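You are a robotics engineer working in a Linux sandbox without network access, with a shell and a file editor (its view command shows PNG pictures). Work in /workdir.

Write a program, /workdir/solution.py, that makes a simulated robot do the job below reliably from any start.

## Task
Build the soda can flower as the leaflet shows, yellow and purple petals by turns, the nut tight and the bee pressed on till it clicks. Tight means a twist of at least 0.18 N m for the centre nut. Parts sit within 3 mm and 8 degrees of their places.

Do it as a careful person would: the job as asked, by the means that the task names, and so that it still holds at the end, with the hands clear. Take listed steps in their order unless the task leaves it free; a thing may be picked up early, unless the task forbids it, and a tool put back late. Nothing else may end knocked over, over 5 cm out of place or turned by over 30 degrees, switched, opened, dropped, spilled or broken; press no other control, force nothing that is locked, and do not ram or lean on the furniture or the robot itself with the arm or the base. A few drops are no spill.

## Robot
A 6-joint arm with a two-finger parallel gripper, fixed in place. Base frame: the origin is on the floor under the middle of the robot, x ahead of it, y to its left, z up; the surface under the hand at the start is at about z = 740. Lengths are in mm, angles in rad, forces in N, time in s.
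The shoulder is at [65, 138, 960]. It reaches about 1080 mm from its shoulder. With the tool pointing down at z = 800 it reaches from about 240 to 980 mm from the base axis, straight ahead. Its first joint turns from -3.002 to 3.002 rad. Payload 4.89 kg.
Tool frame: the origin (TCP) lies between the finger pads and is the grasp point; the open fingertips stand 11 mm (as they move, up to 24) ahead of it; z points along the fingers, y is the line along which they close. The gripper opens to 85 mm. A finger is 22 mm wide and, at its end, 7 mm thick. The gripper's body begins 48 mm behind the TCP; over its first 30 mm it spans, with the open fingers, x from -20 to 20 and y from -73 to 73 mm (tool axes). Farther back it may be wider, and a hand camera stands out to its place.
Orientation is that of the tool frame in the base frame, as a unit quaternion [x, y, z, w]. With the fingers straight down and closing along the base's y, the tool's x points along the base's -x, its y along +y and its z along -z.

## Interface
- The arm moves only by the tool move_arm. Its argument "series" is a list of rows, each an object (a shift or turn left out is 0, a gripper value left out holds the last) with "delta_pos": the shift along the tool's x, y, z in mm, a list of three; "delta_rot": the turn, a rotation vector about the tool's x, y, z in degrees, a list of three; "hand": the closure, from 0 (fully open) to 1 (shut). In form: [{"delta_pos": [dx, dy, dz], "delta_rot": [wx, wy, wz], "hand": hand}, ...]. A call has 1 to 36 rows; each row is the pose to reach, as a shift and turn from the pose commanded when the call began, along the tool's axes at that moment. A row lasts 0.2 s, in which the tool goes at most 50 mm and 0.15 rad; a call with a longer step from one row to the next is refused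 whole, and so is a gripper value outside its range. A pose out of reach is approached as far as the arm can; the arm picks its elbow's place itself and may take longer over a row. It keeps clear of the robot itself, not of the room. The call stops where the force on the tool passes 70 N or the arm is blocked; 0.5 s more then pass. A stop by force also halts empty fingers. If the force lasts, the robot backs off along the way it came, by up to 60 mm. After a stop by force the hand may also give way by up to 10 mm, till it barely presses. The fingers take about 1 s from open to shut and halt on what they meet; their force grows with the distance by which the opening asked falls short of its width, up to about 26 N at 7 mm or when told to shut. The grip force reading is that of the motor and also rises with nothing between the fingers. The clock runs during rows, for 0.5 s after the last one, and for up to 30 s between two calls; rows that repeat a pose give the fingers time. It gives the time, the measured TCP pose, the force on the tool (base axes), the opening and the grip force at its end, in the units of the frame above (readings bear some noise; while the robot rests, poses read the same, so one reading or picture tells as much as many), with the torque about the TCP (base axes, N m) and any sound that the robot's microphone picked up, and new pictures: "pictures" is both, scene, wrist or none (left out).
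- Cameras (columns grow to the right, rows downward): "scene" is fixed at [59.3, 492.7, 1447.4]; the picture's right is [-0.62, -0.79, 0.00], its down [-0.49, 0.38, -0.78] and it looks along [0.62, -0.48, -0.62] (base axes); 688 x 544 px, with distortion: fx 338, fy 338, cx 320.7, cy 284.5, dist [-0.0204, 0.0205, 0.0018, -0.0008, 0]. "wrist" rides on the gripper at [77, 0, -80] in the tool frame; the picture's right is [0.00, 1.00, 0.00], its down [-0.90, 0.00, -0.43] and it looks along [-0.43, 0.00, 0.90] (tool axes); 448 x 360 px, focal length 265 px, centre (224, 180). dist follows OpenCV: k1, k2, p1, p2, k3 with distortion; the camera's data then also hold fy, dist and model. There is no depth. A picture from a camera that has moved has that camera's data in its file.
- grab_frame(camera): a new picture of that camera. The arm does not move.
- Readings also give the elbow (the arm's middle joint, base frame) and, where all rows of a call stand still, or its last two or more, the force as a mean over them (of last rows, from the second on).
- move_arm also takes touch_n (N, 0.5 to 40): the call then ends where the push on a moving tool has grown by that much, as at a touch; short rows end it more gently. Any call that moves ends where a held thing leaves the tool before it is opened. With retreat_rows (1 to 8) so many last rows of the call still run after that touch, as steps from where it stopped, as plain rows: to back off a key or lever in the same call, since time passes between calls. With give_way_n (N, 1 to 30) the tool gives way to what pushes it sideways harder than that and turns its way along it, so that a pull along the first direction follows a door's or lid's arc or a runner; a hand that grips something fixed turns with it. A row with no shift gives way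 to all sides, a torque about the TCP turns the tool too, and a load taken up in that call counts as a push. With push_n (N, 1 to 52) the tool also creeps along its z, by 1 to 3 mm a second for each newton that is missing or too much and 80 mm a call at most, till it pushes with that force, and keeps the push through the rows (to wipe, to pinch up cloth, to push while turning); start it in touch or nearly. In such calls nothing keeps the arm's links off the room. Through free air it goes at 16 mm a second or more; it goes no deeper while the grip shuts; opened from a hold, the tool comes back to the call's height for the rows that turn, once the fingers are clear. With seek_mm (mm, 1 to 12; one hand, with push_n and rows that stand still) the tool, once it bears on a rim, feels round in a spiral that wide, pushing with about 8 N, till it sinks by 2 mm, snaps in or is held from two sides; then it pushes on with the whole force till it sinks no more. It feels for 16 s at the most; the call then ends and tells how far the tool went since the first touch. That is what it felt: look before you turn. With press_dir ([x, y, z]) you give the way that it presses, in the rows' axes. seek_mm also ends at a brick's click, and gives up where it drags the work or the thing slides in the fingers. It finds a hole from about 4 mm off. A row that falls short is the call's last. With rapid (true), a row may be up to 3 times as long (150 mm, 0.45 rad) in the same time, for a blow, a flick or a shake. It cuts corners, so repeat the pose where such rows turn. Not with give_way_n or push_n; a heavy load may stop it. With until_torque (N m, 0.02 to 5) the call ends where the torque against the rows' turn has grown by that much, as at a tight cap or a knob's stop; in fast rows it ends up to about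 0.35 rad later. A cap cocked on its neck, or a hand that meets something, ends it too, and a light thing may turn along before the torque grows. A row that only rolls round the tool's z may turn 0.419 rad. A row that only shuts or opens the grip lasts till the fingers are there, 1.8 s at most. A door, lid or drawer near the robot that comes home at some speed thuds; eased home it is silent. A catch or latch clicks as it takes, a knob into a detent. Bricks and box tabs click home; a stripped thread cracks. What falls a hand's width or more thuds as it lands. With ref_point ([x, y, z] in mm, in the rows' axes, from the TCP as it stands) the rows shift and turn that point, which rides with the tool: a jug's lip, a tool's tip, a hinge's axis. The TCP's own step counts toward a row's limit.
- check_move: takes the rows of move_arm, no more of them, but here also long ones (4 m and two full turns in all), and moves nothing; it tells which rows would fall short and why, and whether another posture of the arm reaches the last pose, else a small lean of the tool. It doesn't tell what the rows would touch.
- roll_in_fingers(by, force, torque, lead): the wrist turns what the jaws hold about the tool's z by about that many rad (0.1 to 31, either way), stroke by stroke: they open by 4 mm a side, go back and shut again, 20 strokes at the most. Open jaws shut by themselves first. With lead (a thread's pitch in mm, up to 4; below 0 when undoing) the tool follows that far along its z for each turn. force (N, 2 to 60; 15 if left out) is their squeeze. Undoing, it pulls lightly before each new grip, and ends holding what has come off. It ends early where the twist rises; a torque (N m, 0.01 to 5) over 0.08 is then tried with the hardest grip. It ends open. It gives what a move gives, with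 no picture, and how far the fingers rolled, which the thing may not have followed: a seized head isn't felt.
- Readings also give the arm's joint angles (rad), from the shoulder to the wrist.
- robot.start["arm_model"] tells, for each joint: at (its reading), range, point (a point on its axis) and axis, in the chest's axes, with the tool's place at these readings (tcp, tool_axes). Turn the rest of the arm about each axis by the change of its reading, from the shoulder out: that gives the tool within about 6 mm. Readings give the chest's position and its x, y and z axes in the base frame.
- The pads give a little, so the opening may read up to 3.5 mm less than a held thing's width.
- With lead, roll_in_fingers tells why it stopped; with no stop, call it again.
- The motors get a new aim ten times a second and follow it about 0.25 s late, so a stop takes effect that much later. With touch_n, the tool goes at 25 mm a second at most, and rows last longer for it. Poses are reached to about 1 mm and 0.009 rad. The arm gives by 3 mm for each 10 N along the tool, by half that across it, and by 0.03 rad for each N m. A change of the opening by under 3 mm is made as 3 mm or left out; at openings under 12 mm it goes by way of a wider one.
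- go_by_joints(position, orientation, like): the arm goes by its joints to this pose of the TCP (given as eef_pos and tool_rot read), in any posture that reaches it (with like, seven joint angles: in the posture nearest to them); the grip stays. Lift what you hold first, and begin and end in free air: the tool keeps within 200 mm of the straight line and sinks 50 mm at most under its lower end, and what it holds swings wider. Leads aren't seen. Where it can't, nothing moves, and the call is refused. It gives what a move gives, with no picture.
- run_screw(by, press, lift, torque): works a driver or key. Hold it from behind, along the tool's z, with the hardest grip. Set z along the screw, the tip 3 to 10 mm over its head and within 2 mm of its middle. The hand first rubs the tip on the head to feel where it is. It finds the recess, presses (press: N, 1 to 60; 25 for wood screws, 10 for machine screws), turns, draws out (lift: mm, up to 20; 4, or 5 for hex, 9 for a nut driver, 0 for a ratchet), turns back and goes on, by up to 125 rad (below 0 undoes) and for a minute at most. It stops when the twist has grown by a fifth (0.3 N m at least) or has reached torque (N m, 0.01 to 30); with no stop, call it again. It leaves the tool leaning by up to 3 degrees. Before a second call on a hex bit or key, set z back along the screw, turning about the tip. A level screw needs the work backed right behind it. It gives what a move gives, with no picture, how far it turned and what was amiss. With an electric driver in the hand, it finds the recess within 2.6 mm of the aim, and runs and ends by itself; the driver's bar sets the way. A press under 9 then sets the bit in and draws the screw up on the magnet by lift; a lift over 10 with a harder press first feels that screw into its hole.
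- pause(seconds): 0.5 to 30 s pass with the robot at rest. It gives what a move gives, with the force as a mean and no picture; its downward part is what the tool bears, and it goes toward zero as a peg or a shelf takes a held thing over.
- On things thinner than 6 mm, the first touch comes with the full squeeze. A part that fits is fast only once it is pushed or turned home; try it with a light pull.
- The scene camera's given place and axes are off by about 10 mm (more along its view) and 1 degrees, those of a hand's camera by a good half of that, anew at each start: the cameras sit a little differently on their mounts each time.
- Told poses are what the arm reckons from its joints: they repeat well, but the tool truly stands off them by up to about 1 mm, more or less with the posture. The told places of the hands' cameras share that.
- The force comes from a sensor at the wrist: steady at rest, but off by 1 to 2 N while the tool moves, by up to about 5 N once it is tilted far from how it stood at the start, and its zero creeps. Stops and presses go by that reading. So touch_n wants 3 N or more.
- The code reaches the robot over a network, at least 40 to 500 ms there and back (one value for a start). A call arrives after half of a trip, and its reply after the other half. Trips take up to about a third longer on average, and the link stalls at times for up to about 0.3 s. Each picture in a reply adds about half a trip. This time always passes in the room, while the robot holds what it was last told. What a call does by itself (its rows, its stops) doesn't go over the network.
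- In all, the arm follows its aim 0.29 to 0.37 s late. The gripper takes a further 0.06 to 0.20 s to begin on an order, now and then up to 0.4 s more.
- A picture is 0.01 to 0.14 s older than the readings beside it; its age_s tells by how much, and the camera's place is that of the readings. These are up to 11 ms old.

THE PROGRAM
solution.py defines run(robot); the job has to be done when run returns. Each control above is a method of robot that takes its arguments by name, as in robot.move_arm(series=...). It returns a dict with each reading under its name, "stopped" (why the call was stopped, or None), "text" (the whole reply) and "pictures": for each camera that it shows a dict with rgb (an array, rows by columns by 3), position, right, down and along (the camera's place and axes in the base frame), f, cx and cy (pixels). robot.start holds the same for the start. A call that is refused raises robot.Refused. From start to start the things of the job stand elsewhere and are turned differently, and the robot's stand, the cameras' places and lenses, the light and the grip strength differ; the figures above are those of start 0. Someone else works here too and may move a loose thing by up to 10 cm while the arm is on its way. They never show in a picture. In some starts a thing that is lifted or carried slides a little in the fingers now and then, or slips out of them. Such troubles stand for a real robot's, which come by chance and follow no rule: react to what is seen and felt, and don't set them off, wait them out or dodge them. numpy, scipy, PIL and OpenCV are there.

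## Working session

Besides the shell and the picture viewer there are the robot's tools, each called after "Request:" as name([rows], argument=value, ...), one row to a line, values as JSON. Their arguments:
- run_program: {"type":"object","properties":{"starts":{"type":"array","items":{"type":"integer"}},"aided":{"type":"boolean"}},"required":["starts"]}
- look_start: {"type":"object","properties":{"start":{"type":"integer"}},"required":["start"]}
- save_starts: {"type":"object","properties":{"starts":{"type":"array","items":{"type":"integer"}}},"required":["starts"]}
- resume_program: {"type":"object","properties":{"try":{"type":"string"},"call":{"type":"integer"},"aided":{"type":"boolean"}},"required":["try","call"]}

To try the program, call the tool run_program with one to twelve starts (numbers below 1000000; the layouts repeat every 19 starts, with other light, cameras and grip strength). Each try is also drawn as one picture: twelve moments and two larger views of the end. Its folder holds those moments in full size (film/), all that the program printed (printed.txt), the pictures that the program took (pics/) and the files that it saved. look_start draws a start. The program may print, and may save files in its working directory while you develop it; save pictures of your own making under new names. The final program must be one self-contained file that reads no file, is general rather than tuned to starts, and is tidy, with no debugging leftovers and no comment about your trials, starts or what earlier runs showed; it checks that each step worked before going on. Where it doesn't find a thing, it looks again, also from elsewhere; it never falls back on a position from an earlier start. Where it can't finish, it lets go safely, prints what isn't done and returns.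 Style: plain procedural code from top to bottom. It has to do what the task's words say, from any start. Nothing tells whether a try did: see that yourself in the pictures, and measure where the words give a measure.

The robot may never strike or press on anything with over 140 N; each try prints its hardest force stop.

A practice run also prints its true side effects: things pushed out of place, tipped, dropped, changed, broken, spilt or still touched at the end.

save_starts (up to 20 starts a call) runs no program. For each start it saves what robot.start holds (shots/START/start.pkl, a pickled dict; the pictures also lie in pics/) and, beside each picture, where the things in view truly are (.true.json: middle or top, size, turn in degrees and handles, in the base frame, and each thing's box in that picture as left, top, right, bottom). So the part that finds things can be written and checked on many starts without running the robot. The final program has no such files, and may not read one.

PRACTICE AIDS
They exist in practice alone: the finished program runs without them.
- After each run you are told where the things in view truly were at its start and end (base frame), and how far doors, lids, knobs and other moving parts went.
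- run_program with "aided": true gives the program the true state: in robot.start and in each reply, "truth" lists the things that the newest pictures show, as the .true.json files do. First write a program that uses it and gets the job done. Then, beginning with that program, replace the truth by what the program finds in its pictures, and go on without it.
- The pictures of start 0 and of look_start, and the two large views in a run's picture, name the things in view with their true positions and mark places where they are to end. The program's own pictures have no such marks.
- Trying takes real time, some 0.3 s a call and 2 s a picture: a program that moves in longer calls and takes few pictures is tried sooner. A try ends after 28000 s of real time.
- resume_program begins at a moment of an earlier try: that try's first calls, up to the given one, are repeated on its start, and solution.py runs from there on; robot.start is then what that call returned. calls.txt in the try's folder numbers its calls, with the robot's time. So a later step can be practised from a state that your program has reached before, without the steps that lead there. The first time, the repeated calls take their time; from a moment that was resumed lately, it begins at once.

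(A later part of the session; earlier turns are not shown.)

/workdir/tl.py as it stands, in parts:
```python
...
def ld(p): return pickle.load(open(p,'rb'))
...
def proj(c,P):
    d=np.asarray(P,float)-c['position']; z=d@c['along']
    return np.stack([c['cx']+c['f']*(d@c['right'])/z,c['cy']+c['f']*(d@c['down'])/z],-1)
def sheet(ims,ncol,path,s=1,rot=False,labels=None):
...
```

Request:
run_program(starts=[0,1,2,3,4,5,6,7,8,9], aided=true)

```text
start 0: the program ran to its end; ended at 50 s after 22 calls; force stops 0; side effects: none; picture: runs/016_start0/film.png
truly, at the start (base frame, mm): stem stand middle [643.0, -8.0, 837.0], turned 180.0 degrees; bamboo spacer middle [499.0, -87.0, 748.0], turned 174.0 degrees; collar with leaves middle [671.0, -193.0, 747.0], turned 175.0 degrees; bamboo spacer middle [621.0, -293.0, 748.0], turned -22.0 degrees; collar with leaves middle [786.0, -262.0, 747.0], turned -2.0 degrees; bamboo spacer middle [648.0, -128.0, 748.0], turned -71.0 degrees; five-pointed calyx middle [726.0, -428.0, 748.0], turned -70.0 degrees; slotted hub middle [498.0, -240.0, 753.0], turned -83.0 degrees; can bottom dome middle [488.0, -353.0, 748.0], turned 68.0 degrees; yellow petal middle [484.0, 287.0, 761.0], turned 16.0 degrees; yellow petal middle [495.0, 246.0, 761.0], turned 16.0 degrees; yellow petal middle [506.0, 206.0, 761.0], turned 16.0 degrees; yellow petal middle [518.0, 165.0, 761.0], turned 16.0 degrees; yellow petal middle [529.0, 125.0, 761.0], turned 16.0 degrees; purple petal middle [862.0, 261.0, 743.0], turned -27.0 degrees; purple petal middle [679.0, 247.0, 761.0], turned 0.0 degrees
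truly, at the end (base frame, mm): stem stand middle [643.0, -8.0, 837.0], turned 180.0 degrees; bamboo spacer middle [499.0, -87.0, 748.0], turned 174.0 degrees; collar with leaves middle [671.0, -193.0, 747.0], turned 175.0 degrees; bamboo spacer middle [621.0, -293.0, 748.0], turned -22.0 degrees; collar with leaves middle [786.0, -262.0, 747.0], turned -2.0 degrees; bamboo spacer middle [648.0, -128.0, 748.0], turned -71.0 degrees; five-pointed calyx middle [726.0, -428.0, 748.0], turned -70.0 degrees; slotted hub middle [498.0, -240.0, 753.0], turned -83.0 degrees; can bottom dome middle [488.0, -353.0, 748.0], turned 68.0 degrees; yellow petal middle [484.0, 287.0, 761.0], turned 16.0 degrees; yellow petal middle [495.0, 246.0, 761.0], turned 16.0 degrees; yellow petal middle [506.0, 206.0, 761.0], turned 16.0 degrees; yellow petal middle [518.0, 165.0, 761.0], turned 16.0 degrees; yellow petal middle [529.0, 125.0, 761.0], turned 16.0 degrees; purple petal middle [862.0, 261.0, 743.0], turned -27.0 degrees; purple petal middle [679.0, 247.0, 761.0], turned 0.0 degrees

start 1: the program ran to its end; ended at 53 s after 22 calls; force stops 0; side effects: none; picture: runs/016_start1/film.png
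truly, at the start (base frame, mm): stem stand middle [757.0, 24.0, 837.0], turned -44.0 degrees; bamboo spacer middle [787.0, -355.0, 748.0], turned -134.0 degrees; collar with leaves middle [830.0, -212.0, 747.0], turned -102.0 degrees; bamboo spacer middle [627.0, -75.0, 748.0], turned -7.0 degrees; collar with leaves middle [843.0, -377.0, 747.0], turned 82.0 degrees; bamboo spacer middle [520.0, -80.0, 748.0], turned 44.0 degrees; five-pointed calyx middle [992.0, -243.0, 748.0], turned 144.0 degrees; slotted hub middle [682.0, -197.0, 753.0], turned 86.0 degrees; can bottom dome middle [695.0, -339.0, 748.0], turned -79.0 degrees; yellow petal middle [640.0, 404.0, 754.0], turned -154.0 degrees; yellow petal middle [512.0, 327.0, 743.0], turned -158.0 degrees; yellow petal middle [654.0, 305.0, 761.0], turned 0.0 degrees; yellow petal middle [654.0, 263.0, 761.0], turned 0.0 degrees; yellow petal middle [542.0, 172.0, 743.0], turned 158.0 degrees; purple petal middle [812.0, 340.0, 761.0], turned -4.0 degrees; purple petal middle [809.0, 298.0, 761.0], turned -4.0 degrees
truly, at the end (base frame, mm): stem stand middle [757.0, 24.0, 837.0], turned -44.0 degrees; bamboo spacer middle [787.0, -355.0, 748.0], turned -134.0 degrees; collar with leaves middle [830.0, -212.0, 747.0], turned -102.0 degrees; bamboo spacer middle [627.0, -75.0, 748.0], turned -7.0 degrees; collar with leaves middle [843.0, -377.0, 747.0], turned 82.0 degrees; bamboo spacer middle [520.0, -80.0, 748.0], turned 44.0 degrees; five-pointed calyx middle [992.0, -243.0, 748.0], turned 144.0 degrees; slotted hub middle [682.0, -197.0, 753.0], turned 86.0 degrees; can bottom dome middle [695.0, -339.0, 748.0], turned -79.0 degrees; yellow petal middle [640.0, 404.0, 754.0], turned -154.0 degrees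; yellow petal middle [512.0, 327.0, 743.0], turned -158.0 degrees; yellow petal middle [654.0, 305.0, 761.0], turned 0.0 degrees; yellow petal middle [654.0, 263.0, 761.0], turned 0.0 degrees; yellow petal middle [542.0, 172.0, 743.0], turned 158.0 degrees; purple petal middle [812.0, 340.0, 761.0], turned -4.0 degrees; purple petal middle [809.0, 298.0, 761.0], turned -4.0 degrees

start 2: the program ran to its end; ended at 53 s after 22 calls; force stops 0; side effects: none; picture: runs/016_start2/film.png
truly, at the start (base frame, mm): stem stand middle [771.0, -178.0, 837.0], turned -82.0 degrees; bamboo spacer middle [863.0, -432.0, 748.0], turned 68.0 degrees; collar with leaves middle [888.0, -79.0, 747.0], turned -99.0 degrees; bamboo spacer middle [838.0, -315.0, 748.0], turned -13.0 degrees; collar with leaves middle [912.0, -382.0, 747.0], turned -82.0 degrees; bamboo spacer middle [773.0, -316.0, 748.0], turned 135.0 degrees; five-pointed calyx middle [858.0, -569.0, 748.0], turned 60.0 degrees; slotted hub middle [746.0, -416.0, 753.0], turned -103.0 degrees; can bottom dome middle [549.0, -221.0, 748.0], turned 59.0 degrees; yellow petal middle [568.0, 217.0, 743.0], turned -178.0 degrees; yellow petal middle [704.0, 147.0, 761.0], turned 0.0 degrees; yellow petal middle [485.0, 71.0, 743.0], turned -166.0 degrees; yellow petal middle [704.0, 63.0, 761.0], turned 0.0 degrees; yellow petal middle [553.0, -103.0, 743.0], turned 179.0 degrees; purple petal middle [812.0, 219.0, 757.0], turned -25.0 degrees; purple petal middle [852.0, 169.0, 761.0], turned -1.0 degrees
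truly, at the end (base frame, mm): stem stand middle [771.0, -178.0, 837.0], turned -82.0 degrees; bamboo spacer middle [863.0, -432.0, 748.0], turned 68.0 degrees; collar with leaves middle [888.0, -79.0, 747.0], turned -99.0 degrees; bamboo spacer middle [838.0, -315.0, 748.0], turned -13.0 degrees; collar with leaves middle [912.0, -382.0, 747.0], turned -82.0 degrees; bamboo spacer middle [773.0, -316.0, 748.0], turned 135.0 degrees; five-pointed calyx middle [858.0, -569.0, 748.0], turned 60.0 degrees; slotted hub middle [746.0, -416.0, 753.0], turned -103.0 degrees; can bottom dome middle [549.0, -221.0, 748.0], turned 59.0 degrees; yellow petal middle [568.0, 217.0, 743.0], turned -178.0 degrees; yellow petal middle [704.0, 147.0, 761.0], turned 0.0 degrees; yellow petal middle [485.0, 71.0, 743.0], turned -166.0 degrees; yellow petal middle [704.0, 63.0, 761.0], turned 0.0 degrees; yellow petal middle [553.0, -103.0, 743.0], turned 179.0 degrees; purple petal middle [812.0, 219.0, 757.0], turned -25.0 degrees; purple petal middle [852.0, 169.0, 761.0], turned -1.0 degrees

start 3: the program ran to its end; ended at 51 s after 22 calls; force stops 0; side effects: none; picture: runs/016_start3/film.png
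truly, at the start (base frame, mm): stem stand middle [695.0, -50.0, 837.0], turned -74.0 degrees; bamboo spacer middle [508.0, -329.0, 748.0], turned -118.0 degrees; collar with leaves middle [651.0, -455.0, 747.0], turned 82.0 degrees; bamboo spacer middle [506.0, -58.0, 748.0], turned 46.0 degrees; collar with leaves middle [908.0, -336.0, 747.0], turned 131.0 degrees; bamboo spacer middle [406.0, -132.0, 748.0], turned -35.0 degrees; five-pointed calyx middle [747.0, -381.0, 748.0], turned -133.0 degrees; slotted hub middle [617.0, -233.0, 753.0], turned -58.0 degrees; can bottom dome middle [521.0, -413.0, 748.0], turned 66.0 degrees; yellow petal middle [475.0, 252.0, 743.0], turned -159.0 degrees; yellow petal middle [604.0, 247.0, 761.0], turned 0.0 degrees; yellow petal middle [604.0, 205.0, 761.0], turned 0.0 degrees; yellow petal middle [429.0, 196.0, 743.0], turned 179.0 degrees; yellow petal middle [504.0, 68.0, 743.0], turned 4.0 degrees; purple petal middle [767.0, 284.0, 761.0], turned -1.0 degrees; purple petal middle [766.0, 242.0, 761.0], turned -1.0 degrees
truly, at the end (base frame, mm): stem stand middle [695.0, -50.0, 837.0], turned -74.0 degrees; bamboo spacer middle [508.0, -329.0, 748.0], turned -118.0 degrees; collar with leaves middle [651.0, -455.0, 747.0], turned 82.0 degrees; bamboo spacer middle [506.0, -58.0, 748.0], turned 46.0 degrees; collar with leaves middle [908.0, -336.0, 747.0], turned 131.0 degrees; bamboo spacer middle [406.0, -132.0, 748.0], turned -35.0 degrees; five-pointed calyx middle [747.0, -381.0, 748.0], turned -133.0 degrees; slotted hub middle [617.0, -233.0, 753.0], turned -58.0 degrees; can bottom dome middle [521.0, -413.0, 748.0], turned 66.0 degrees; yellow petal middle [475.0, 252.0, 743.0], turned -159.0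 degrees; yellow petal middle [604.0, 247.0, 761.0], turned 0.0 degrees; yellow petal middle [604.0, 205.0, 761.0], turned 0.0 degrees; yellow petal middle [429.0, 196.0, 743.0], turned 179.0 degrees; yellow petal middle [504.0, 68.0, 743.0], turned 4.0 degrees; purple petal middle [767.0, 284.0, 761.0], turned -1.0 degrees; purple petal middle [766.0, 242.0, 761.0], turned -1.0 degrees

start 4: the program ran to its end; ended at 56 s after 22 calls; force stops 0; side effects: none; picture: runs/016_start4/film.png
truly, at the start (base frame, mm): stem stand middle [693.0, -144.0, 837.0], turned 83.0 degrees; bamboo spacer middle [532.0, -134.0, 748.0], turned -162.0 degrees; collar with leaves middle [301.0, -270.0, 747.0], turned 49.0 degrees; bamboo spacer middle [524.0, -38.0, 748.0], turned 160.0 degrees; collar with leaves middle [642.0, -391.0, 747.0], turned 92.0 degrees; bamboo spacer middle [485.0, -20.0, 748.0], turned 130.0 degrees; five-pointed calyx middle [779.0, -450.0, 748.0], turned -16.0 degrees; slotted hub middle [536.0, -324.0, 753.0], turned 83.0 degrees; can bottom dome middle [538.0, -476.0, 748.0], turned -124.0 degrees; yellow petal middle [572.0, 230.0, 761.0], turned -2.0 degrees; yellow petal middle [571.0, 188.0, 761.0], turned -2.0 degrees; yellow petal middle [569.0, 146.0, 761.0], turned -2.0 degrees; yellow petal middle [463.0, 79.0, 743.0], turned -109.0 degrees; yellow petal middle [567.0, 62.0, 761.0], turned -2.0 degrees; purple petal middle [761.0, 248.0, 743.0], turned 4.0 degrees; purple petal middle [679.0, 197.0, 761.0], turned 0.0 degrees
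truly, at the end (base frame, mm): stem stand middle [693.0, -144.0, 837.0], turned 83.0 degrees; bamboo spacer middle [532.0, -134.0, 748.0], turned -162.0 degrees; collar with leaves middle [301.0, -270.0, 747.0], turned 49.0 degrees; bamboo spacer middle [524.0, -38.0, 748.0], turned 160.0 degrees; collar with leaves middle [642.0, -391.0, 747.0], turned 92.0 degrees; bamboo spacer middle [485.0, -20.0, 748.0], turned 130.0 degrees; five-pointed calyx middle [779.0, -450.0, 748.0], turned -16.0 degrees; slotted hub middle [536.0, -324.0, 753.0], turned 83.0 degrees; can bottom dome middle [538.0, -476.0, 748.0], turned -124.0 degrees; yellow petal middle [572.0, 230.0, 761.0], turned -2.0 degrees; yellow petal middle [571.0, 188.0, 761.0], turned -2.0 degrees; yellow petal middle [569.0, 146.0, 761.0], turned -2.0 degrees; yellow petal middle [463.0, 79.0, 743.0], turned -109.0 degrees; yellow petal middle [567.0, 62.0, 761.0], turned -2.0 degrees; purple petal middle [761.0, 248.0, 743.0], turned 4.0 degrees; purple petal middle [679.0, 197.0, 761.0], turned 0.0 degrees

start 5: the program ran to its end; ended at 48 s after 22 calls; force stops 0; side effects: none; picture: runs/016_start5/film.png
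truly, at the start (base frame, mm): stem stand middle [746.0, -55.0, 837.0], turned 93.0 degrees; bamboo spacer middle [538.0, -312.0, 748.0], turned 129.0 degrees; collar with leaves middle [432.0, -147.0, 747.0], turned 39.0 degrees; bamboo spacer middle [725.0, -388.0, 748.0], turned -31.0 degrees; collar with leaves middle [784.0, -336.0, 747.0], turned -172.0 degrees; bamboo spacer middle [946.0, -363.0, 748.0], turned 66.0 degrees; five-pointed calyx middle [680.0, -479.0, 748.0], turned 170.0 degrees; slotted hub middle [732.0, -215.0, 753.0], turned -35.0 degrees; can bottom dome middle [569.0, -375.0, 748.0], turned 107.0 degrees; yellow petal middle [483.0, 320.0, 743.0], turned 180.0 degrees; yellow petal middle [388.0, 174.0, 743.0], turned -125.0 degrees; yellow petal middle [604.0, 205.0, 761.0], turned 0.0 degrees; yellow petal middle [604.0, 163.0, 761.0], turned 0.0 degrees; yellow petal middle [538.0, 9.0, 743.0], turned -34.0 degrees; purple petal middle [640.0, 345.0, 736.0], turned 65.0 degrees; purple petal middle [781.0, 276.0, 761.0], turned 0.0 degrees
truly, at the end (base frame, mm): stem stand middle [746.0, -55.0, 837.0], turned 93.0 degrees; bamboo spacer middle [538.0, -312.0, 748.0], turned 129.0 degrees; collar with leaves middle [432.0, -147.0, 747.0], turned 39.0 degrees; bamboo spacer middle [725.0, -388.0, 748.0], turned -31.0 degrees; collar with leaves middle [784.0, -336.0, 747.0], turned -172.0 degrees; bamboo spacer middle [946.0, -363.0, 748.0], turned 66.0 degrees; five-pointed calyx middle [680.0, -479.0, 748.0], turned 170.0 degrees; slotted hub middle [732.0, -215.0, 753.0], turned -35.0 degrees; can bottom dome middle [569.0, -375.0, 748.0], turned 107.0 degrees; yellow petal middle [483.0, 320.0, 743.0], turned 180.0 degrees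; yellow petal middle [388.0, 174.0, 743.0], turned -125.0 degrees; yellow petal middle [604.0, 205.0, 761.0], turned 0.0 degrees; yellow petal middle [604.0, 163.0, 761.0], turned 0.0 degrees; yellow petal middle [538.0, 9.0, 743.0], turned -34.0 degrees; purple petal middle [640.0, 345.0, 736.0], turned 65.0 degrees; purple petal middle [781.0, 276.0, 761.0], turned 0.0 degrees

start 6: the program ran to its end; ended at 48 s after 22 calls; force stops 0; side effects: none; picture: runs/016_start6/film.png
truly, at the start (base frame, mm): stem stand middle [648.0, -180.0, 837.0], turned 92.0 degrees; bamboo spacer middle [561.0, -431.0, 748.0], turned -9.0 degrees; collar with leaves middle [722.0, -337.0, 747.0], turned -89.0 degrees; bamboo spacer middle [427.0, -166.0, 748.0], turned -77.0 degrees; collar with leaves middle [856.0, -370.0, 747.0], turned -79.0 degrees; bamboo spacer middle [528.0, -159.0, 748.0], turned -115.0 degrees; five-pointed calyx middle [635.0, -533.0, 748.0], turned -90.0 degrees; slotted hub middle [553.0, -340.0, 753.0], turned -11.0 degrees; can bottom dome middle [436.0, -252.0, 748.0], turned -75.0 degrees; yellow petal middle [558.0, 257.0, 761.0], turned 1.0 degrees; yellow petal middle [559.0, 215.0, 761.0], turned 1.0 degrees; yellow petal middle [560.0, 173.0, 761.0], turned 1.0 degrees; yellow petal middle [575.0, -1.0, 743.0], turned 98.0 degrees; yellow petal middle [561.0, 89.0, 761.0], turned 1.0 degrees; purple petal middle [722.0, 270.0, 743.0], turned 173.0 degrees; purple petal middle [679.0, 197.0, 761.0], turned 0.0 degrees
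truly, at the end (base frame, mm): stem stand middle [648.0, -180.0, 837.0], turned 92.0 degrees; bamboo spacer middle [561.0, -431.0, 748.0], turned -9.0 degrees; collar with leaves middle [722.0, -337.0, 747.0], turned -89.0 degrees; bamboo spacer middle [427.0, -166.0, 748.0], turned -77.0 degrees; collar with leaves middle [856.0, -370.0, 747.0], turned -79.0 degrees; bamboo spacer middle [528.0, -159.0, 748.0], turned -115.0 degrees; five-pointed calyx middle [635.0, -533.0, 748.0], turned -90.0 degrees; slotted hub middle [553.0, -340.0, 753.0], turned -11.0 degrees; can bottom dome middle [436.0, -252.0, 748.0], turned -75.0 degrees; yellow petal middle [558.0, 257.0, 761.0], turned 1.0 degrees; yellow petal middle [559.0, 215.0, 761.0], turned 1.0 degrees; yellow petal middle [560.0, 173.0, 761.0], turned 1.0 degrees; yellow petal middle [575.0, -1.0, 743.0], turned 98.0 degrees; yellow petal middle [561.0, 89.0, 761.0], turned 1.0 degrees; purple petal middle [722.0, 270.0, 743.0], turned 173.0 degrees; purple petal middle [679.0, 197.0, 761.0], turned 0.0 degrees

start 7: the program ran to its end; ended at 52 s after 22 calls; force stops 0; side effects: none; picture: runs/016_start7/film.png
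truly, at the start (base frame, mm): stem stand middle [663.0, -136.0, 837.0], turned -109.0 degrees; bamboo spacer middle [379.0, -249.0, 748.0], turned -44.0 degrees; collar with leaves middle [762.0, -383.0, 747.0], turned -90.0 degrees; bamboo spacer middle [852.0, -521.0, 748.0], turned 45.0 degrees; collar with leaves middle [852.0, -413.0, 747.0], turned -48.0 degrees; bamboo spacer middle [669.0, -612.0, 748.0], turned -122.0 degrees; five-pointed calyx middle [688.0, -536.0, 748.0], turned -73.0 degrees; slotted hub middle [628.0, -386.0, 753.0], turned -95.0 degrees; can bottom dome middle [592.0, -283.0, 748.0], turned 84.0 degrees; yellow petal middle [623.0, 211.0, 761.0], turned -5.0 degrees; yellow petal middle [619.0, 169.0, 761.0], turned -5.0 degrees; yellow petal middle [480.0, 155.0, 743.0], turned 151.0 degrees; yellow petal middle [611.0, 85.0, 761.0], turned -5.0 degrees; yellow petal middle [607.0, 43.0, 761.0], turned -5.0 degrees; purple petal middle [740.0, 212.0, 758.0], turned 146.0 degrees; purple petal middle [760.0, 158.0, 761.0], turned -3.0 degrees
truly, at the end (base frame, mm): stem stand middle [663.0, -136.0, 837.0], turned -109.0 degrees; bamboo spacer middle [379.0, -249.0, 748.0], turned -44.0 degrees; collar with leaves middle [762.0, -383.0, 747.0], turned -90.0 degrees; bamboo spacer middle [852.0, -521.0, 748.0], turned 45.0 degrees; collar with leaves middle [852.0, -413.0, 747.0], turned -48.0 degrees; bamboo spacer middle [669.0, -612.0, 748.0], turned -122.0 degrees; five-pointed calyx middle [688.0, -536.0, 748.0], turned -73.0 degrees; slotted hub middle [628.0, -386.0, 753.0], turned -95.0 degrees; can bottom dome middle [592.0, -283.0, 748.0], turned 84.0 degrees; yellow petal middle [623.0, 211.0, 761.0], turned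 -5.0 degrees; yellow petal middle [619.0, 169.0, 761.0], turned -5.0 degrees; yellow petal middle [480.0, 155.0, 743.0], turned 151.0 degrees; yellow petal middle [611.0, 85.0, 761.0], turned -5.0 degrees; yellow petal middle [607.0, 43.0, 761.0], turned -5.0 degrees; purple petal middle [760.0, 158.0, 761.0], turned -3.0 degrees; purple petal middle [758.0, 116.0, 761.0], turned -3.0 degrees

start 8: the program ran to its end; ended at 54 s after 22 calls; force stops 0; side effects: none; picture: runs/016_start8/film.png
truly, at the start (base frame, mm): stem stand middle [657.0, -150.0, 837.0], turned 91.0 degrees; bamboo spacer middle [450.0, -165.0, 748.0], turned 148.0 degrees; collar with leaves middle [792.0, -527.0, 747.0], turned -162.0 degrees; bamboo spacer middle [500.0, -326.0, 748.0], turned -83.0 degrees; collar with leaves middle [839.0, -411.0, 747.0], turned 0.0 degrees; bamboo spacer middle [377.0, -300.0, 748.0], turned 44.0 degrees; five-pointed calyx middle [563.0, -500.0, 748.0], turned -82.0 degrees; slotted hub middle [597.0, -332.0, 753.0], turned -100.0 degrees; can bottom dome middle [408.0, -79.0, 748.0], turned 156.0 degrees; yellow petal middle [376.0, 196.0, 743.0], turned 142.0 degrees; yellow petal middle [554.0, 197.0, 761.0], turned 0.0 degrees; yellow petal middle [457.0, 203.0, 743.0], turned 91.0 degrees; yellow petal middle [554.0, 113.0, 761.0], turned 0.0 degrees; yellow petal middle [447.0, 35.0, 743.0], turned -62.0 degrees; purple petal middle [663.0, 230.0, 761.0], turned 0.0 degrees; purple petal middle [663.0, 188.0, 761.0], turned 0.0 degrees
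truly, at the end (base frame, mm): stem stand middle [657.0, -150.0, 837.0], turned 91.0 degrees; bamboo spacer middle [450.0, -165.0, 748.0], turned 148.0 degrees; collar with leaves middle [792.0, -527.0, 747.0], turned -162.0 degrees; bamboo spacer middle [500.0, -326.0, 748.0], turned -83.0 degrees; collar with leaves middle [839.0, -411.0, 747.0], turned 0.0 degrees; bamboo spacer middle [377.0, -300.0, 748.0], turned 44.0 degrees; five-pointed calyx middle [563.0, -500.0, 748.0], turned -82.0 degrees; slotted hub middle [597.0, -332.0, 753.0], turned -100.0 degrees; can bottom dome middle [408.0, -79.0, 748.0], turned 156.0 degrees; yellow petal middle [376.0, 196.0, 743.0], turned 142.0 degrees; yellow petal middle [554.0, 197.0, 761.0], turned 0.0 degrees; yellow petal middle [457.0, 203.0, 743.0], turned 91.0 degrees; yellow petal middle [554.0, 113.0, 761.0], turned 0.0 degrees; yellow petal middle [447.0, 35.0, 743.0], turned -62.0 degrees; purple petal middle [663.0, 230.0, 761.0], turned 0.0 degrees; purple petal middle [663.0, 188.0, 761.0], turned 0.0 degrees

start 9: the program ran to its end; ended at 55 s after 22 calls; force stops 0; side effects: none; picture: runs/016_start9/film.png
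truly, at the start (base frame, mm): stem stand middle [591.0, -205.0, 837.0], turned -31.0 degrees; bamboo spacer middle [431.0, -93.0, 748.0], turned 140.0 degrees; collar with leaves middle [635.0, -538.0, 747.0], turned 92.0 degrees; bamboo spacer middle [683.0, -450.0, 748.0], turned 3.0 degrees; collar with leaves middle [867.0, -348.0, 747.0], turned -86.0 degrees; bamboo spacer middle [734.0, -286.0, 748.0], turned -168.0 degrees; five-pointed calyx middle [830.0, -490.0, 748.0], turned 101.0 degrees; slotted hub middle [594.0, -372.0, 753.0], turned -92.0 degrees; can bottom dome middle [545.0, -526.0, 748.0], turned 78.0 degrees; yellow petal middle [537.0, 210.0, 754.0], turned -94.0 degrees; yellow petal middle [367.0, 153.0, 743.0], turned 84.0 degrees; yellow petal middle [554.0, 105.0, 761.0], turned 0.0 degrees; yellow petal middle [417.0, 41.0, 743.0], turned -47.0 degrees; yellow petal middle [554.0, 21.0, 761.0], turned 0.0 degrees; purple petal middle [672.0, 202.0, 761.0], turned -3.0 degrees; purple petal middle [670.0, 160.0, 761.0], turned -3.0 degrees
truly, at the end (base frame, mm): stem stand middle [591.0, -205.0, 837.0], turned -31.0 degrees; bamboo spacer middle [431.0, -93.0, 748.0], turned 140.0 degrees; collar with leaves middle [635.0, -538.0, 747.0], turned 92.0 degrees; bamboo spacer middle [683.0, -450.0, 748.0], turned 3.0 degrees; collar with leaves middle [867.0, -348.0, 747.0], turned -86.0 degrees; bamboo spacer middle [734.0, -286.0, 748.0], turned -168.0 degrees; five-pointed calyx middle [830.0, -490.0, 748.0], turned 101.0 degrees; slotted hub middle [594.0, -372.0, 753.0], turned -92.0 degrees; can bottom dome middle [545.0, -526.0, 748.0], turned 78.0 degrees; yellow petal middle [537.0, 210.0, 754.0], turned -94.0 degrees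; yellow petal middle [367.0, 153.0, 743.0], turned 84.0 degrees; yellow petal middle [554.0, 105.0, 761.0], turned 0.0 degrees; yellow petal middle [417.0, 41.0, 743.0], turned -47.0 degrees; yellow petal middle [554.0, 21.0, 761.0], turned 0.0 degrees; purple petal middle [672.0, 202.0, 761.0], turned -3.0 degrees; purple petal middle [670.0, 160.0, 761.0], turned -3.0 degrees
```

Request:
run_program(starts=[10,11,12,13,14,15,16,17,18], aided=true)

```text
start 10: the program ran to its end; ended at 50 s after 22 calls; force stops 0; side effects: none; picture: runs/017_start10/film.png
truly, at the start (base frame, mm): stem stand middle [855.0, -119.0, 837.0], turned 174.0 degrees; bamboo spacer middle [763.0, 23.0, 748.0], turned -35.0 degrees; collar with leaves middle [708.0, -49.0, 747.0], turned 93.0 degrees; bamboo spacer middle [707.0, -515.0, 748.0], turned -165.0 degrees; collar with leaves middle [903.0, -406.0, 747.0], turned -92.0 degrees; bamboo spacer middle [498.0, -480.0, 748.0], turned 149.0 degrees; five-pointed calyx middle [711.0, -201.0, 748.0], turned -19.0 degrees; slotted hub middle [701.0, -329.0, 753.0], turned -102.0 degrees; can bottom dome middle [776.0, -571.0, 748.0], turned 11.0 degrees; yellow petal middle [704.0, 227.0, 761.0], turned 2.0 degrees; yellow petal middle [706.0, 185.0, 761.0], turned 2.0 degrees; yellow petal middle [573.0, 174.0, 743.0], turned 56.0 degrees; yellow petal middle [708.0, 101.0, 761.0], turned 2.0 degrees; yellow petal middle [587.0, -11.0, 743.0], turned 126.0 degrees; purple petal middle [876.0, 233.0, 761.0], turned -20.0 degrees; purple petal middle [862.0, 193.0, 761.0], turned -20.0 degrees
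truly, at the end (base frame, mm): stem stand middle [855.0, -119.0, 837.0], turned 174.0 degrees; bamboo spacer middle [763.0, 23.0, 748.0], turned -35.0 degrees; collar with leaves middle [708.0, -49.0, 747.0], turned 93.0 degrees; bamboo spacer middle [707.0, -515.0, 748.0], turned -165.0 degrees; collar with leaves middle [903.0, -406.0, 747.0], turned -92.0 degrees; bamboo spacer middle [498.0, -480.0, 748.0], turned 149.0 degrees; five-pointed calyx middle [711.0, -201.0, 748.0], turned -19.0 degrees; slotted hub middle [701.0, -329.0, 753.0], turned -102.0 degrees; can bottom dome middle [776.0, -571.0, 748.0], turned 11.0 degrees; yellow petal middle [704.0, 227.0, 761.0], turned 2.0 degrees; yellow petal middle [706.0, 185.0, 761.0], turned 2.0 degrees; yellow petal middle [573.0, 174.0, 743.0], turned 56.0 degrees; yellow petal middle [708.0, 101.0, 761.0], turned 2.0 degrees; yellow petal middle [587.0, -11.0, 743.0], turned 126.0 degrees; purple petal middle [876.0, 233.0, 761.0], turned -20.0 degrees; purple petal middle [862.0, 193.0, 761.0], turned -20.0 degrees

start 11: the program ran to its end; ended at 53 s after 22 calls; force stops 0; side effects: none; picture: runs/017_start11/film.png
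truly, at the start (base frame, mm): stem stand middle [476.0, -98.0, 837.0], turned -86.0 degrees; bamboo spacer middle [523.0, -305.0, 748.0], turned 121.0 degrees; collar with leaves middle [751.0, -436.0, 747.0], turned 118.0 degrees; bamboo spacer middle [504.0, -420.0, 748.0], turned 87.0 degrees; collar with leaves middle [669.0, -110.0, 747.0], turned 94.0 degrees; bamboo spacer middle [603.0, -252.0, 748.0], turned -10.0 degrees; five-pointed calyx middle [708.0, -564.0, 748.0], turned -95.0 degrees; slotted hub middle [374.0, -452.0, 753.0], turned -83.0 degrees; can bottom dome middle [718.0, -254.0, 748.0], turned 142.0 degrees; yellow petal middle [529.0, 250.0, 743.0], turned -170.0 degrees; yellow petal middle [580.0, 141.0, 761.0], turned -15.0 degrees; yellow petal middle [569.0, 100.0, 761.0], turned -15.0 degrees; yellow petal middle [371.0, 145.0, 743.0], turned 51.0 degrees; yellow petal middle [546.0, 19.0, 761.0], turned -15.0 degrees; purple petal middle [690.0, 266.0, 754.0], turned 180.0 degrees; purple petal middle [706.0, 204.0, 761.0], turned 6.0 degrees
truly, at the end (base frame, mm): stem stand middle [476.0, -98.0, 837.0], turned -86.0 degrees; bamboo spacer middle [523.0, -305.0, 748.0], turned 121.0 degrees; collar with leaves middle [751.0, -436.0, 747.0], turned 118.0 degrees; bamboo spacer middle [504.0, -420.0, 748.0], turned 87.0 degrees; collar with leaves middle [669.0, -110.0, 747.0], turned 94.0 degrees; bamboo spacer middle [603.0, -252.0, 748.0], turned -10.0 degrees; five-pointed calyx middle [708.0, -564.0, 748.0], turned -95.0 degrees; slotted hub middle [374.0, -452.0, 753.0], turned -83.0 degrees; can bottom dome middle [718.0, -254.0, 748.0], turned 142.0 degrees; yellow petal middle [529.0, 250.0, 743.0], turned -170.0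 degrees; yellow petal middle [580.0, 141.0, 761.0], turned -15.0 degrees; yellow petal middle [569.0, 100.0, 761.0], turned -15.0 degrees; yellow petal middle [371.0, 145.0, 743.0], turned 51.0 degrees; yellow petal middle [546.0, 19.0, 761.0], turned -15.0 degrees; purple petal middle [690.0, 266.0, 754.0], turned 180.0 degrees; purple petal middle [706.0, 204.0, 761.0], turned 6.0 degrees

start 12: the program ran to its end; ended at 52 s after 22 calls; force stops 0; side effects: none; picture: runs/017_start12/film.png
truly, at the start (base frame, mm): stem stand middle [725.0, 13.0, 837.0], turned 23.0 degrees; bamboo spacer middle [645.0, -253.0, 748.0], turned -40.0 degrees; collar with leaves middle [776.0, -326.0, 747.0], turned 88.0 degrees; bamboo spacer middle [821.0, -152.0, 748.0], turned 17.0 degrees; collar with leaves middle [964.0, -188.0, 747.0], turned 65.0 degrees; bamboo spacer middle [554.0, -182.0, 748.0], turned -169.0 degrees; five-pointed calyx middle [473.0, -121.0, 748.0], turned -79.0 degrees; slotted hub middle [667.0, -162.0, 753.0], turned -175.0 degrees; can bottom dome middle [890.0, -345.0, 748.0], turned 157.0 degrees; yellow petal middle [647.0, 408.0, 761.0], turned -9.0 degrees; yellow petal middle [640.0, 367.0, 761.0], turned -9.0 degrees; yellow petal middle [633.0, 325.0, 761.0], turned -9.0 degrees; yellow petal middle [627.0, 284.0, 761.0], turned -9.0 degrees; yellow petal middle [507.0, 116.0, 743.0], turned 114.0 degrees; purple petal middle [795.0, 378.0, 761.0], turned 1.0 degrees; purple petal middle [796.0, 336.0, 761.0], turned 1.0 degrees
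truly, at the end (base frame, mm): stem stand middle [725.0, 13.0, 837.0], turned 23.0 degrees; bamboo spacer middle [645.0, -253.0, 748.0], turned -40.0 degrees; collar with leaves middle [776.0, -326.0, 747.0], turned 88.0 degrees; bamboo spacer middle [821.0, -152.0, 748.0], turned 17.0 degrees; collar with leaves middle [964.0, -188.0, 747.0], turned 65.0 degrees; bamboo spacer middle [554.0, -182.0, 748.0], turned -169.0 degrees; five-pointed calyx middle [473.0, -121.0, 748.0], turned -79.0 degrees; slotted hub middle [667.0, -162.0, 753.0], turned -175.0 degrees; can bottom dome middle [890.0, -345.0, 748.0], turned 157.0 degrees; yellow petal middle [647.0, 408.0, 761.0], turned -9.0 degrees; yellow petal middle [640.0, 367.0, 761.0], turned -9.0 degrees; yellow petal middle [633.0, 325.0, 761.0], turned -9.0 degrees; yellow petal middle [627.0, 284.0, 761.0], turned -9.0 degrees; yellow petal middle [507.0, 116.0, 743.0], turned 114.0 degrees; purple petal middle [795.0, 378.0, 761.0], turned 1.0 degrees; purple petal middle [796.0, 336.0, 761.0], turned 1.0 degrees

start 13: the program ran to its end; ended at 55 s after 22 calls; force stops 0; side effects: none; picture: runs/017_start13/film.png
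truly, at the start (base frame, mm): stem stand middle [593.0, -90.0, 837.0], turned -91.0 degrees; bamboo spacer middle [519.0, -244.0, 748.0], turned 126.0 degrees; collar with leaves middle [791.0, -408.0, 747.0], turned 34.0 degrees; bamboo spacer middle [735.0, -298.0, 748.0], turned -164.0 degrees; collar with leaves middle [725.0, -112.0, 747.0], turned 73.0 degrees; bamboo spacer middle [626.0, -188.0, 748.0], turned 58.0 degrees; five-pointed calyx middle [351.0, -252.0, 748.0], turned -98.0 degrees; slotted hub middle [609.0, -270.0, 753.0], turned -90.0 degrees; can bottom dome middle [570.0, -398.0, 748.0], turned -125.0 degrees; yellow petal middle [452.0, 268.0, 743.0], turned -115.0 degrees; yellow petal middle [564.0, 264.0, 761.0], turned 5.0 degrees; yellow petal middle [567.0, 222.0, 761.0], turned 5.0 degrees; yellow petal middle [571.0, 181.0, 761.0], turned 5.0 degrees; yellow petal middle [360.0, 7.0, 743.0], turned -14.0 degrees; purple petal middle [829.0, 294.0, 743.0], turned -4.0 degrees; purple petal middle [714.0, 195.0, 761.0], turned -13.0 degrees
truly, at the end (base frame, mm): stem stand middle [593.0, -90.0, 837.0], turned -91.0 degrees; bamboo spacer middle [519.0, -244.0, 748.0], turned 126.0 degrees; collar with leaves middle [791.0, -408.0, 747.0], turned 34.0 degrees; bamboo spacer middle [735.0, -298.0, 748.0], turned -164.0 degrees; collar with leaves middle [725.0, -112.0, 747.0], turned 73.0 degrees; bamboo spacer middle [626.0, -188.0, 748.0], turned 58.0 degrees; five-pointed calyx middle [351.0, -252.0, 748.0], turned -98.0 degrees; slotted hub middle [609.0, -270.0, 753.0], turned -90.0 degrees; can bottom dome middle [570.0, -398.0, 748.0], turned -125.0 degrees; yellow petal middle [452.0, 268.0, 743.0], turned -115.0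 degrees; yellow petal middle [564.0, 264.0, 761.0], turned 5.0 degrees; yellow petal middle [567.0, 222.0, 761.0], turned 5.0 degrees; yellow petal middle [571.0, 181.0, 761.0], turned 5.0 degrees; yellow petal middle [360.0, 7.0, 743.0], turned -14.0 degrees; purple petal middle [829.0, 294.0, 743.0], turned -4.0 degrees; purple petal middle [714.0, 195.0, 761.0], turned -13.0 degrees

start 14: the program ran to its end; ended at 58 s after 22 calls; force stops 0; side effects: none; picture: runs/017_start14/film.png
truly, at the start (base frame, mm): stem stand middle [645.0, -33.0, 837.0], turned -100.0 degrees; bamboo spacer middle [531.0, -20.0, 748.0], turned 2.0 degrees; collar with leaves middle [739.0, -202.0, 747.0], turned -101.0 degrees; bamboo spacer middle [519.0, 76.0, 748.0], turned 90.0 degrees; collar with leaves middle [945.0, -281.0, 747.0], turned 129.0 degrees; bamboo spacer middle [667.0, -135.0, 748.0], turned 79.0 degrees; five-pointed calyx middle [714.0, -358.0, 748.0], turned 128.0 degrees; slotted hub middle [618.0, -219.0, 753.0], turned -177.0 degrees; can bottom dome middle [586.0, -387.0, 748.0], turned -149.0 degrees; yellow petal middle [588.0, 363.0, 754.0], turned -49.0 degrees; yellow petal middle [604.0, 297.0, 761.0], turned 0.0 degrees; yellow petal middle [423.0, 145.0, 743.0], turned 174.0 degrees; yellow petal middle [543.0, 185.0, 752.0], turned -28.0 degrees; yellow petal middle [634.0, 93.0, 743.0], turned -107.0 degrees; purple petal middle [729.0, 339.0, 761.0], turned 0.0 degrees; purple petal middle [729.0, 297.0, 761.0], turned 0.0 degrees
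truly, at the end (base frame, mm): stem stand middle [645.0, -33.0, 837.0], turned -100.0 degrees; bamboo spacer middle [531.0, -20.0, 748.0], turned 2.0 degrees; collar with leaves middle [739.0, -202.0, 747.0], turned -101.0 degrees; bamboo spacer middle [519.0, 76.0, 748.0], turned 90.0 degrees; collar with leaves middle [945.0, -281.0, 747.0], turned 129.0 degrees; bamboo spacer middle [667.0, -135.0, 748.0], turned 79.0 degrees; five-pointed calyx middle [714.0, -358.0, 748.0], turned 128.0 degrees; slotted hub middle [618.0, -219.0, 753.0], turned -177.0 degrees; can bottom dome middle [586.0, -387.0, 748.0], turned -149.0 degrees; yellow petal middle [588.0, 363.0, 754.0], turned -49.0 degrees; yellow petal middle [604.0, 297.0, 761.0], turned 0.0 degrees; yellow petal middle [423.0, 145.0, 743.0], turned 174.0 degrees; yellow petal middle [543.0, 185.0, 752.0], turned -28.0 degrees; yellow petal middle [634.0, 93.0, 743.0], turned -107.0 degrees; purple petal middle [729.0, 339.0, 761.0], turned 0.0 degrees; purple petal middle [729.0, 297.0, 761.0], turned 0.0 degrees

start 15: the program ran to its end; ended at 58 s after 22 calls; force stops 0; side effects: none; picture: runs/017_start15/film.png
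truly, at the start (base frame, mm): stem stand middle [769.0, -92.0, 837.0], turned 162.0 degrees; bamboo spacer middle [563.0, -534.0, 748.0], turned -121.0 degrees; collar with leaves middle [604.0, -272.0, 747.0], turned -85.0 degrees; bamboo spacer middle [654.0, -349.0, 748.0], turned 44.0 degrees; collar with leaves middle [813.0, -238.0, 747.0], turned 178.0 degrees; bamboo spacer middle [571.0, -64.0, 748.0], turned 6.0 degrees; five-pointed calyx middle [795.0, -489.0, 748.0], turned -149.0 degrees; slotted hub middle [742.0, -333.0, 753.0], turned -97.0 degrees; can bottom dome middle [410.0, -308.0, 748.0], turned 30.0 degrees; yellow petal middle [446.0, 119.0, 743.0], turned 18.0 degrees; yellow petal middle [654.0, 197.0, 761.0], turned 0.0 degrees; yellow petal middle [654.0, 155.0, 761.0], turned 0.0 degrees; yellow petal middle [654.0, 113.0, 761.0], turned 0.0 degrees; yellow petal middle [654.0, 71.0, 761.0], turned 0.0 degrees; purple petal middle [799.0, 224.0, 761.0], turned -13.0 degrees; purple petal middle [790.0, 183.0, 761.0], turned -13.0 degrees
truly, at the end (base frame, mm): stem stand middle [769.0, -92.0, 837.0], turned 162.0 degrees; collar with leaves middle [604.0, -272.0, 747.0], turned -85.0 degrees; bamboo spacer middle [654.0, -349.0, 748.0], turned 44.0 degrees; collar with leaves middle [813.0, -238.0, 747.0], turned 178.0 degrees; bamboo spacer middle [571.0, -64.0, 748.0], turned 6.0 degrees; five-pointed calyx middle [795.0, -489.0, 748.0], turned -149.0 degrees; slotted hub middle [742.0, -333.0, 753.0], turned -97.0 degrees; can bottom dome middle [410.0, -308.0, 748.0], turned 30.0 degrees; yellow petal middle [446.0, 119.0, 743.0], turned 18.0 degrees; yellow petal middle [654.0, 197.0, 761.0], turned 0.0 degrees; yellow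 petal middle [654.0, 155.0, 761.0], turned 0.0 degrees; yellow petal middle [654.0, 113.0, 761.0], turned 0.0 degrees; yellow petal middle [654.0, 71.0, 761.0], turned 0.0 degrees; purple petal middle [799.0, 224.0, 761.0], turned -13.0 degrees; purple petal middle [790.0, 183.0, 761.0], turned -13.0 degrees; purple petal middle [780.0, 142.0, 761.0], turned -13.0 degrees

start 16: the program ran to its end; ended at 54 s after 22 calls; force stops 0; side effects: none; picture: runs/017_start16/film.png
truly, at the start (base frame, mm): stem stand middle [619.0, -229.0, 837.0], turned -86.0 degrees; bamboo spacer middle [468.0, -155.0, 748.0], turned 30.0 degrees; collar with leaves middle [924.0, -341.0, 747.0], turned -113.0 degrees; bamboo spacer middle [697.0, -491.0, 748.0], turned 121.0 degrees; collar with leaves middle [769.0, -311.0, 747.0], turned -89.0 degrees; bamboo spacer middle [762.0, -210.0, 748.0], turned -1.0 degrees; five-pointed calyx middle [808.0, -503.0, 748.0], turned 121.0 degrees; slotted hub middle [664.0, -393.0, 753.0], turned 168.0 degrees; can bottom dome middle [521.0, -510.0, 748.0], turned 128.0 degrees; yellow petal middle [608.0, 189.0, 761.0], turned 0.0 degrees; yellow petal middle [607.0, 147.0, 761.0], turned 0.0 degrees; yellow petal middle [452.0, 149.0, 743.0], turned 59.0 degrees; yellow petal middle [607.0, 63.0, 761.0], turned 0.0 degrees; yellow petal middle [442.0, -8.0, 743.0], turned 151.0 degrees; purple petal middle [728.0, 156.0, 761.0], turned -1.0 degrees; purple petal middle [728.0, 114.0, 761.0], turned -1.0 degrees
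truly, at the end (base frame, mm): stem stand middle [619.0, -229.0, 837.0], turned -86.0 degrees; bamboo spacer middle [468.0, -155.0, 748.0], turned 30.0 degrees; collar with leaves middle [924.0, -341.0, 747.0], turned -113.0 degrees; bamboo spacer middle [697.0, -491.0, 748.0], turned 121.0 degrees; collar with leaves middle [769.0, -311.0, 747.0], turned -89.0 degrees; bamboo spacer middle [762.0, -210.0, 748.0], turned -1.0 degrees; five-pointed calyx middle [808.0, -503.0, 748.0], turned 121.0 degrees; slotted hub middle [664.0, -393.0, 753.0], turned 168.0 degrees; can bottom dome middle [521.0, -510.0, 748.0], turned 128.0 degrees; yellow petal middle [608.0, 189.0, 761.0], turned 0.0 degrees; yellow petal middle [607.0, 147.0, 761.0], turned 0.0 degrees; yellow petal middle [452.0, 149.0, 743.0], turned 59.0 degrees; yellow petal middle [607.0, 63.0, 761.0], turned 0.0 degrees; yellow petal middle [442.0, -8.0, 743.0], turned 151.0 degrees; purple petal middle [728.0, 156.0, 761.0], turned -1.0 degrees; purple petal middle [728.0, 114.0, 761.0], turned -1.0 degrees

start 17: the program ran to its end; ended at 49 s after 22 calls; force stops 0; side effects: none; picture: runs/017_start17/film.png
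truly, at the start (base frame, mm): stem stand middle [761.0, -118.0, 837.0], turned -96.0 degrees; bamboo spacer middle [564.0, -151.0, 748.0], turned 55.0 degrees; collar with leaves middle [847.0, -355.0, 747.0], turned -93.0 degrees; bamboo spacer middle [866.0, -252.0, 748.0], turned -101.0 degrees; collar with leaves middle [950.0, -380.0, 747.0], turned 13.0 degrees; bamboo spacer middle [562.0, -376.0, 748.0], turned 145.0 degrees; five-pointed calyx middle [558.0, -285.0, 748.0], turned 177.0 degrees; slotted hub middle [738.0, -313.0, 753.0], turned 77.0 degrees; can bottom dome middle [655.0, -484.0, 748.0], turned -72.0 degrees; yellow petal middle [704.0, 239.0, 761.0], turned 0.0 degrees; yellow petal middle [704.0, 197.0, 761.0], turned 0.0 degrees; yellow petal middle [475.0, 35.0, 743.0], turned 146.0 degrees; yellow petal middle [604.0, 57.0, 743.0], turned -174.0 degrees; yellow petal middle [720.0, 44.0, 752.0], turned 145.0 degrees; purple petal middle [839.0, 240.0, 761.0], turned -3.0 degrees; purple petal middle [837.0, 199.0, 761.0], turned -3.0 degrees
truly, at the end (base frame, mm): stem stand middle [761.0, -118.0, 837.0], turned -96.0 degrees; bamboo spacer middle [564.0, -151.0, 748.0], turned 55.0 degrees; collar with leaves middle [847.0, -355.0, 747.0], turned -93.0 degrees; bamboo spacer middle [866.0, -252.0, 748.0], turned -101.0 degrees; collar with leaves middle [950.0, -380.0, 747.0], turned 13.0 degrees; bamboo spacer middle [562.0, -376.0, 748.0], turned 145.0 degrees; five-pointed calyx middle [558.0, -285.0, 748.0], turned 177.0 degrees; slotted hub middle [738.0, -313.0, 753.0], turned 77.0 degrees; can bottom dome middle [655.0, -484.0, 748.0], turned -72.0 degrees; yellow petal middle [704.0, 239.0, 761.0], turned 0.0 degrees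; yellow petal middle [704.0, 197.0, 761.0], turned 0.0 degrees; yellow petal middle [475.0, 35.0, 743.0], turned 146.0 degrees; yellow petal middle [604.0, 57.0, 743.0], turned -174.0 degrees; yellow petal middle [720.0, 44.0, 752.0], turned 145.0 degrees; purple petal middle [839.0, 240.0, 761.0], turned -3.0 degrees; purple petal middle [837.0, 199.0, 761.0], turned -3.0 degrees

start 18: the program ran to its end; ended at 58 s after 22 calls; force stops 0; side effects: none; picture: runs/017_start18/film.png
truly, at the start (base frame, mm): stem stand middle [717.0, -10.0, 837.0], turned -90.0 degrees; bamboo spacer middle [737.0, -353.0, 748.0], turned -72.0 degrees; collar with leaves middle [727.0, -466.0, 747.0], turned 33.0 degrees; bamboo spacer middle [634.0, 103.0, 748.0], turned -46.0 degrees; collar with leaves middle [844.0, -161.0, 747.0], turned 74.0 degrees; bamboo spacer middle [786.0, -289.0, 748.0], turned -62.0 degrees; five-pointed calyx middle [952.0, -188.0, 748.0], turned 100.0 degrees; slotted hub middle [619.0, -331.0, 753.0], turned -105.0 degrees; can bottom dome middle [456.0, -61.0, 748.0], turned -125.0 degrees; yellow petal middle [593.0, 348.0, 752.0], turned -27.0 degrees; yellow petal middle [657.0, 292.0, 761.0], turned 3.0 degrees; yellow petal middle [659.0, 250.0, 761.0], turned 3.0 degrees; yellow petal middle [661.0, 208.0, 761.0], turned 3.0 degrees; yellow petal middle [558.0, 219.0, 743.0], turned 63.0 degrees; purple petal middle [783.0, 372.0, 754.0], turned 137.0 degrees; purple petal middle [799.0, 313.0, 761.0], turned 5.0 degrees
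truly, at the end (base frame, mm): stem stand middle [717.0, -10.0, 837.0], turned -90.0 degrees; bamboo spacer middle [737.0, -353.0, 748.0], turned -72.0 degrees; collar with leaves middle [727.0, -466.0, 747.0], turned 33.0 degrees; bamboo spacer middle [634.0, 103.0, 748.0], turned -46.0 degrees; collar with leaves middle [844.0, -161.0, 747.0], turned 74.0 degrees; bamboo spacer middle [786.0, -289.0, 748.0], turned -62.0 degrees; five-pointed calyx middle [952.0, -188.0, 748.0], turned 100.0 degrees; slotted hub middle [619.0, -331.0, 753.0], turned -105.0 degrees; can bottom dome middle [456.0, -61.0, 748.0], turned -125.0 degrees; yellow petal middle [593.0, 348.0, 752.0], turned -27.0 degrees; yellow petal middle [657.0, 292.0, 761.0], turned 3.0 degrees; yellow petal middle [659.0, 250.0, 761.0], turned 3.0 degrees; yellow petal middle [661.0, 208.0, 761.0], turned 3.0 degrees; yellow petal middle [558.0, 219.0, 743.0], turned 63.0 degrees; purple petal middle [783.0, 372.0, 754.0], turned 137.0 degrees; purple petal middle [799.0, 313.0, 761.0], turned 5.0 degrees
```

```bash
ls /workdir/runs; df -h /workdir; cat /workdir/runs/01[5-9]*/printed.txt | head
```

```text
002_start1
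003_start0
004_start13
005_start13
006_start13
007_start13
008_start13
009_start13
010_start13
011_start13
012_start13
013_start13
014_start13
016_start0
016_start1
016_start2
016_start3
016_start4
016_start5
016_start6
016_start7
016_start8
016_start9
017_start10
017_start11
017_start12
017_start13
017_start14
017_start15
017_start16
017_start17
017_start18
Filesystem      Size  Used Avail Use% Mounted on
/dev/vda        252G  2.0G   80G   3% /
```

```bash
cd /workdir && mkdir -p data && for s in $(seq 0 18); do ln -sfn $(ls -d /workdir/runs/01[67]_start$s) data/$s; done && cat > mos.py <<'E'
from tl import *
import sys
def fmask():
    m=np.ones((360,448),np.uint8)
    cv2.fillPoly(m,[np.array([[0,360],[0,318],[8,300],[72,228],[122,228],[122,262],[62,360]]),np.array([[448,360],[448,318],[440,300],[376,228],[326,228],[326,262],[386,360]])],0)
    return m
def mosaic(s,res=1.6,z=750):
    xs=np.arange(1120,230,-res); ys=np.arange(520,-800,-res)
    Y,X=np.meshgrid(ys,xs); P=np.stack([X,Y,X*0+z],-1)
    best=np.full(X.shape,1e9); out=np.zeros(X.shape+(3,),np.uint8)
    m=fmask()
    for k in range(15):
        c=ld(f'data/{s}/s{k}.pkl')['pictures']['wrist']
        uv=proj(c,P).astype(np.float32)
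        ok=cv2.remap(m,uv[...,0],uv[...,1],cv2.INTER_NEAREST)>0
        d=np.hypot(X-c['position'][0],Y-c['position'][1])+1e9*~ok
        im=cv2.remap(c['rgb'],uv[...,0],uv[...,1],cv2.INTER_LINEAR)
        w=d<best; out[w]=im[w]; best=np.minimum(best,d)
    return out
if __name__=='__main__':
    S=[int(a) for a in sys.argv[1:]]
    sheet([mosaic(s) for s in S],2,'v/a.png',1,False,S)
E
python3 mos.py 0 1 2 3 4 5
```

```text
(no output)
```

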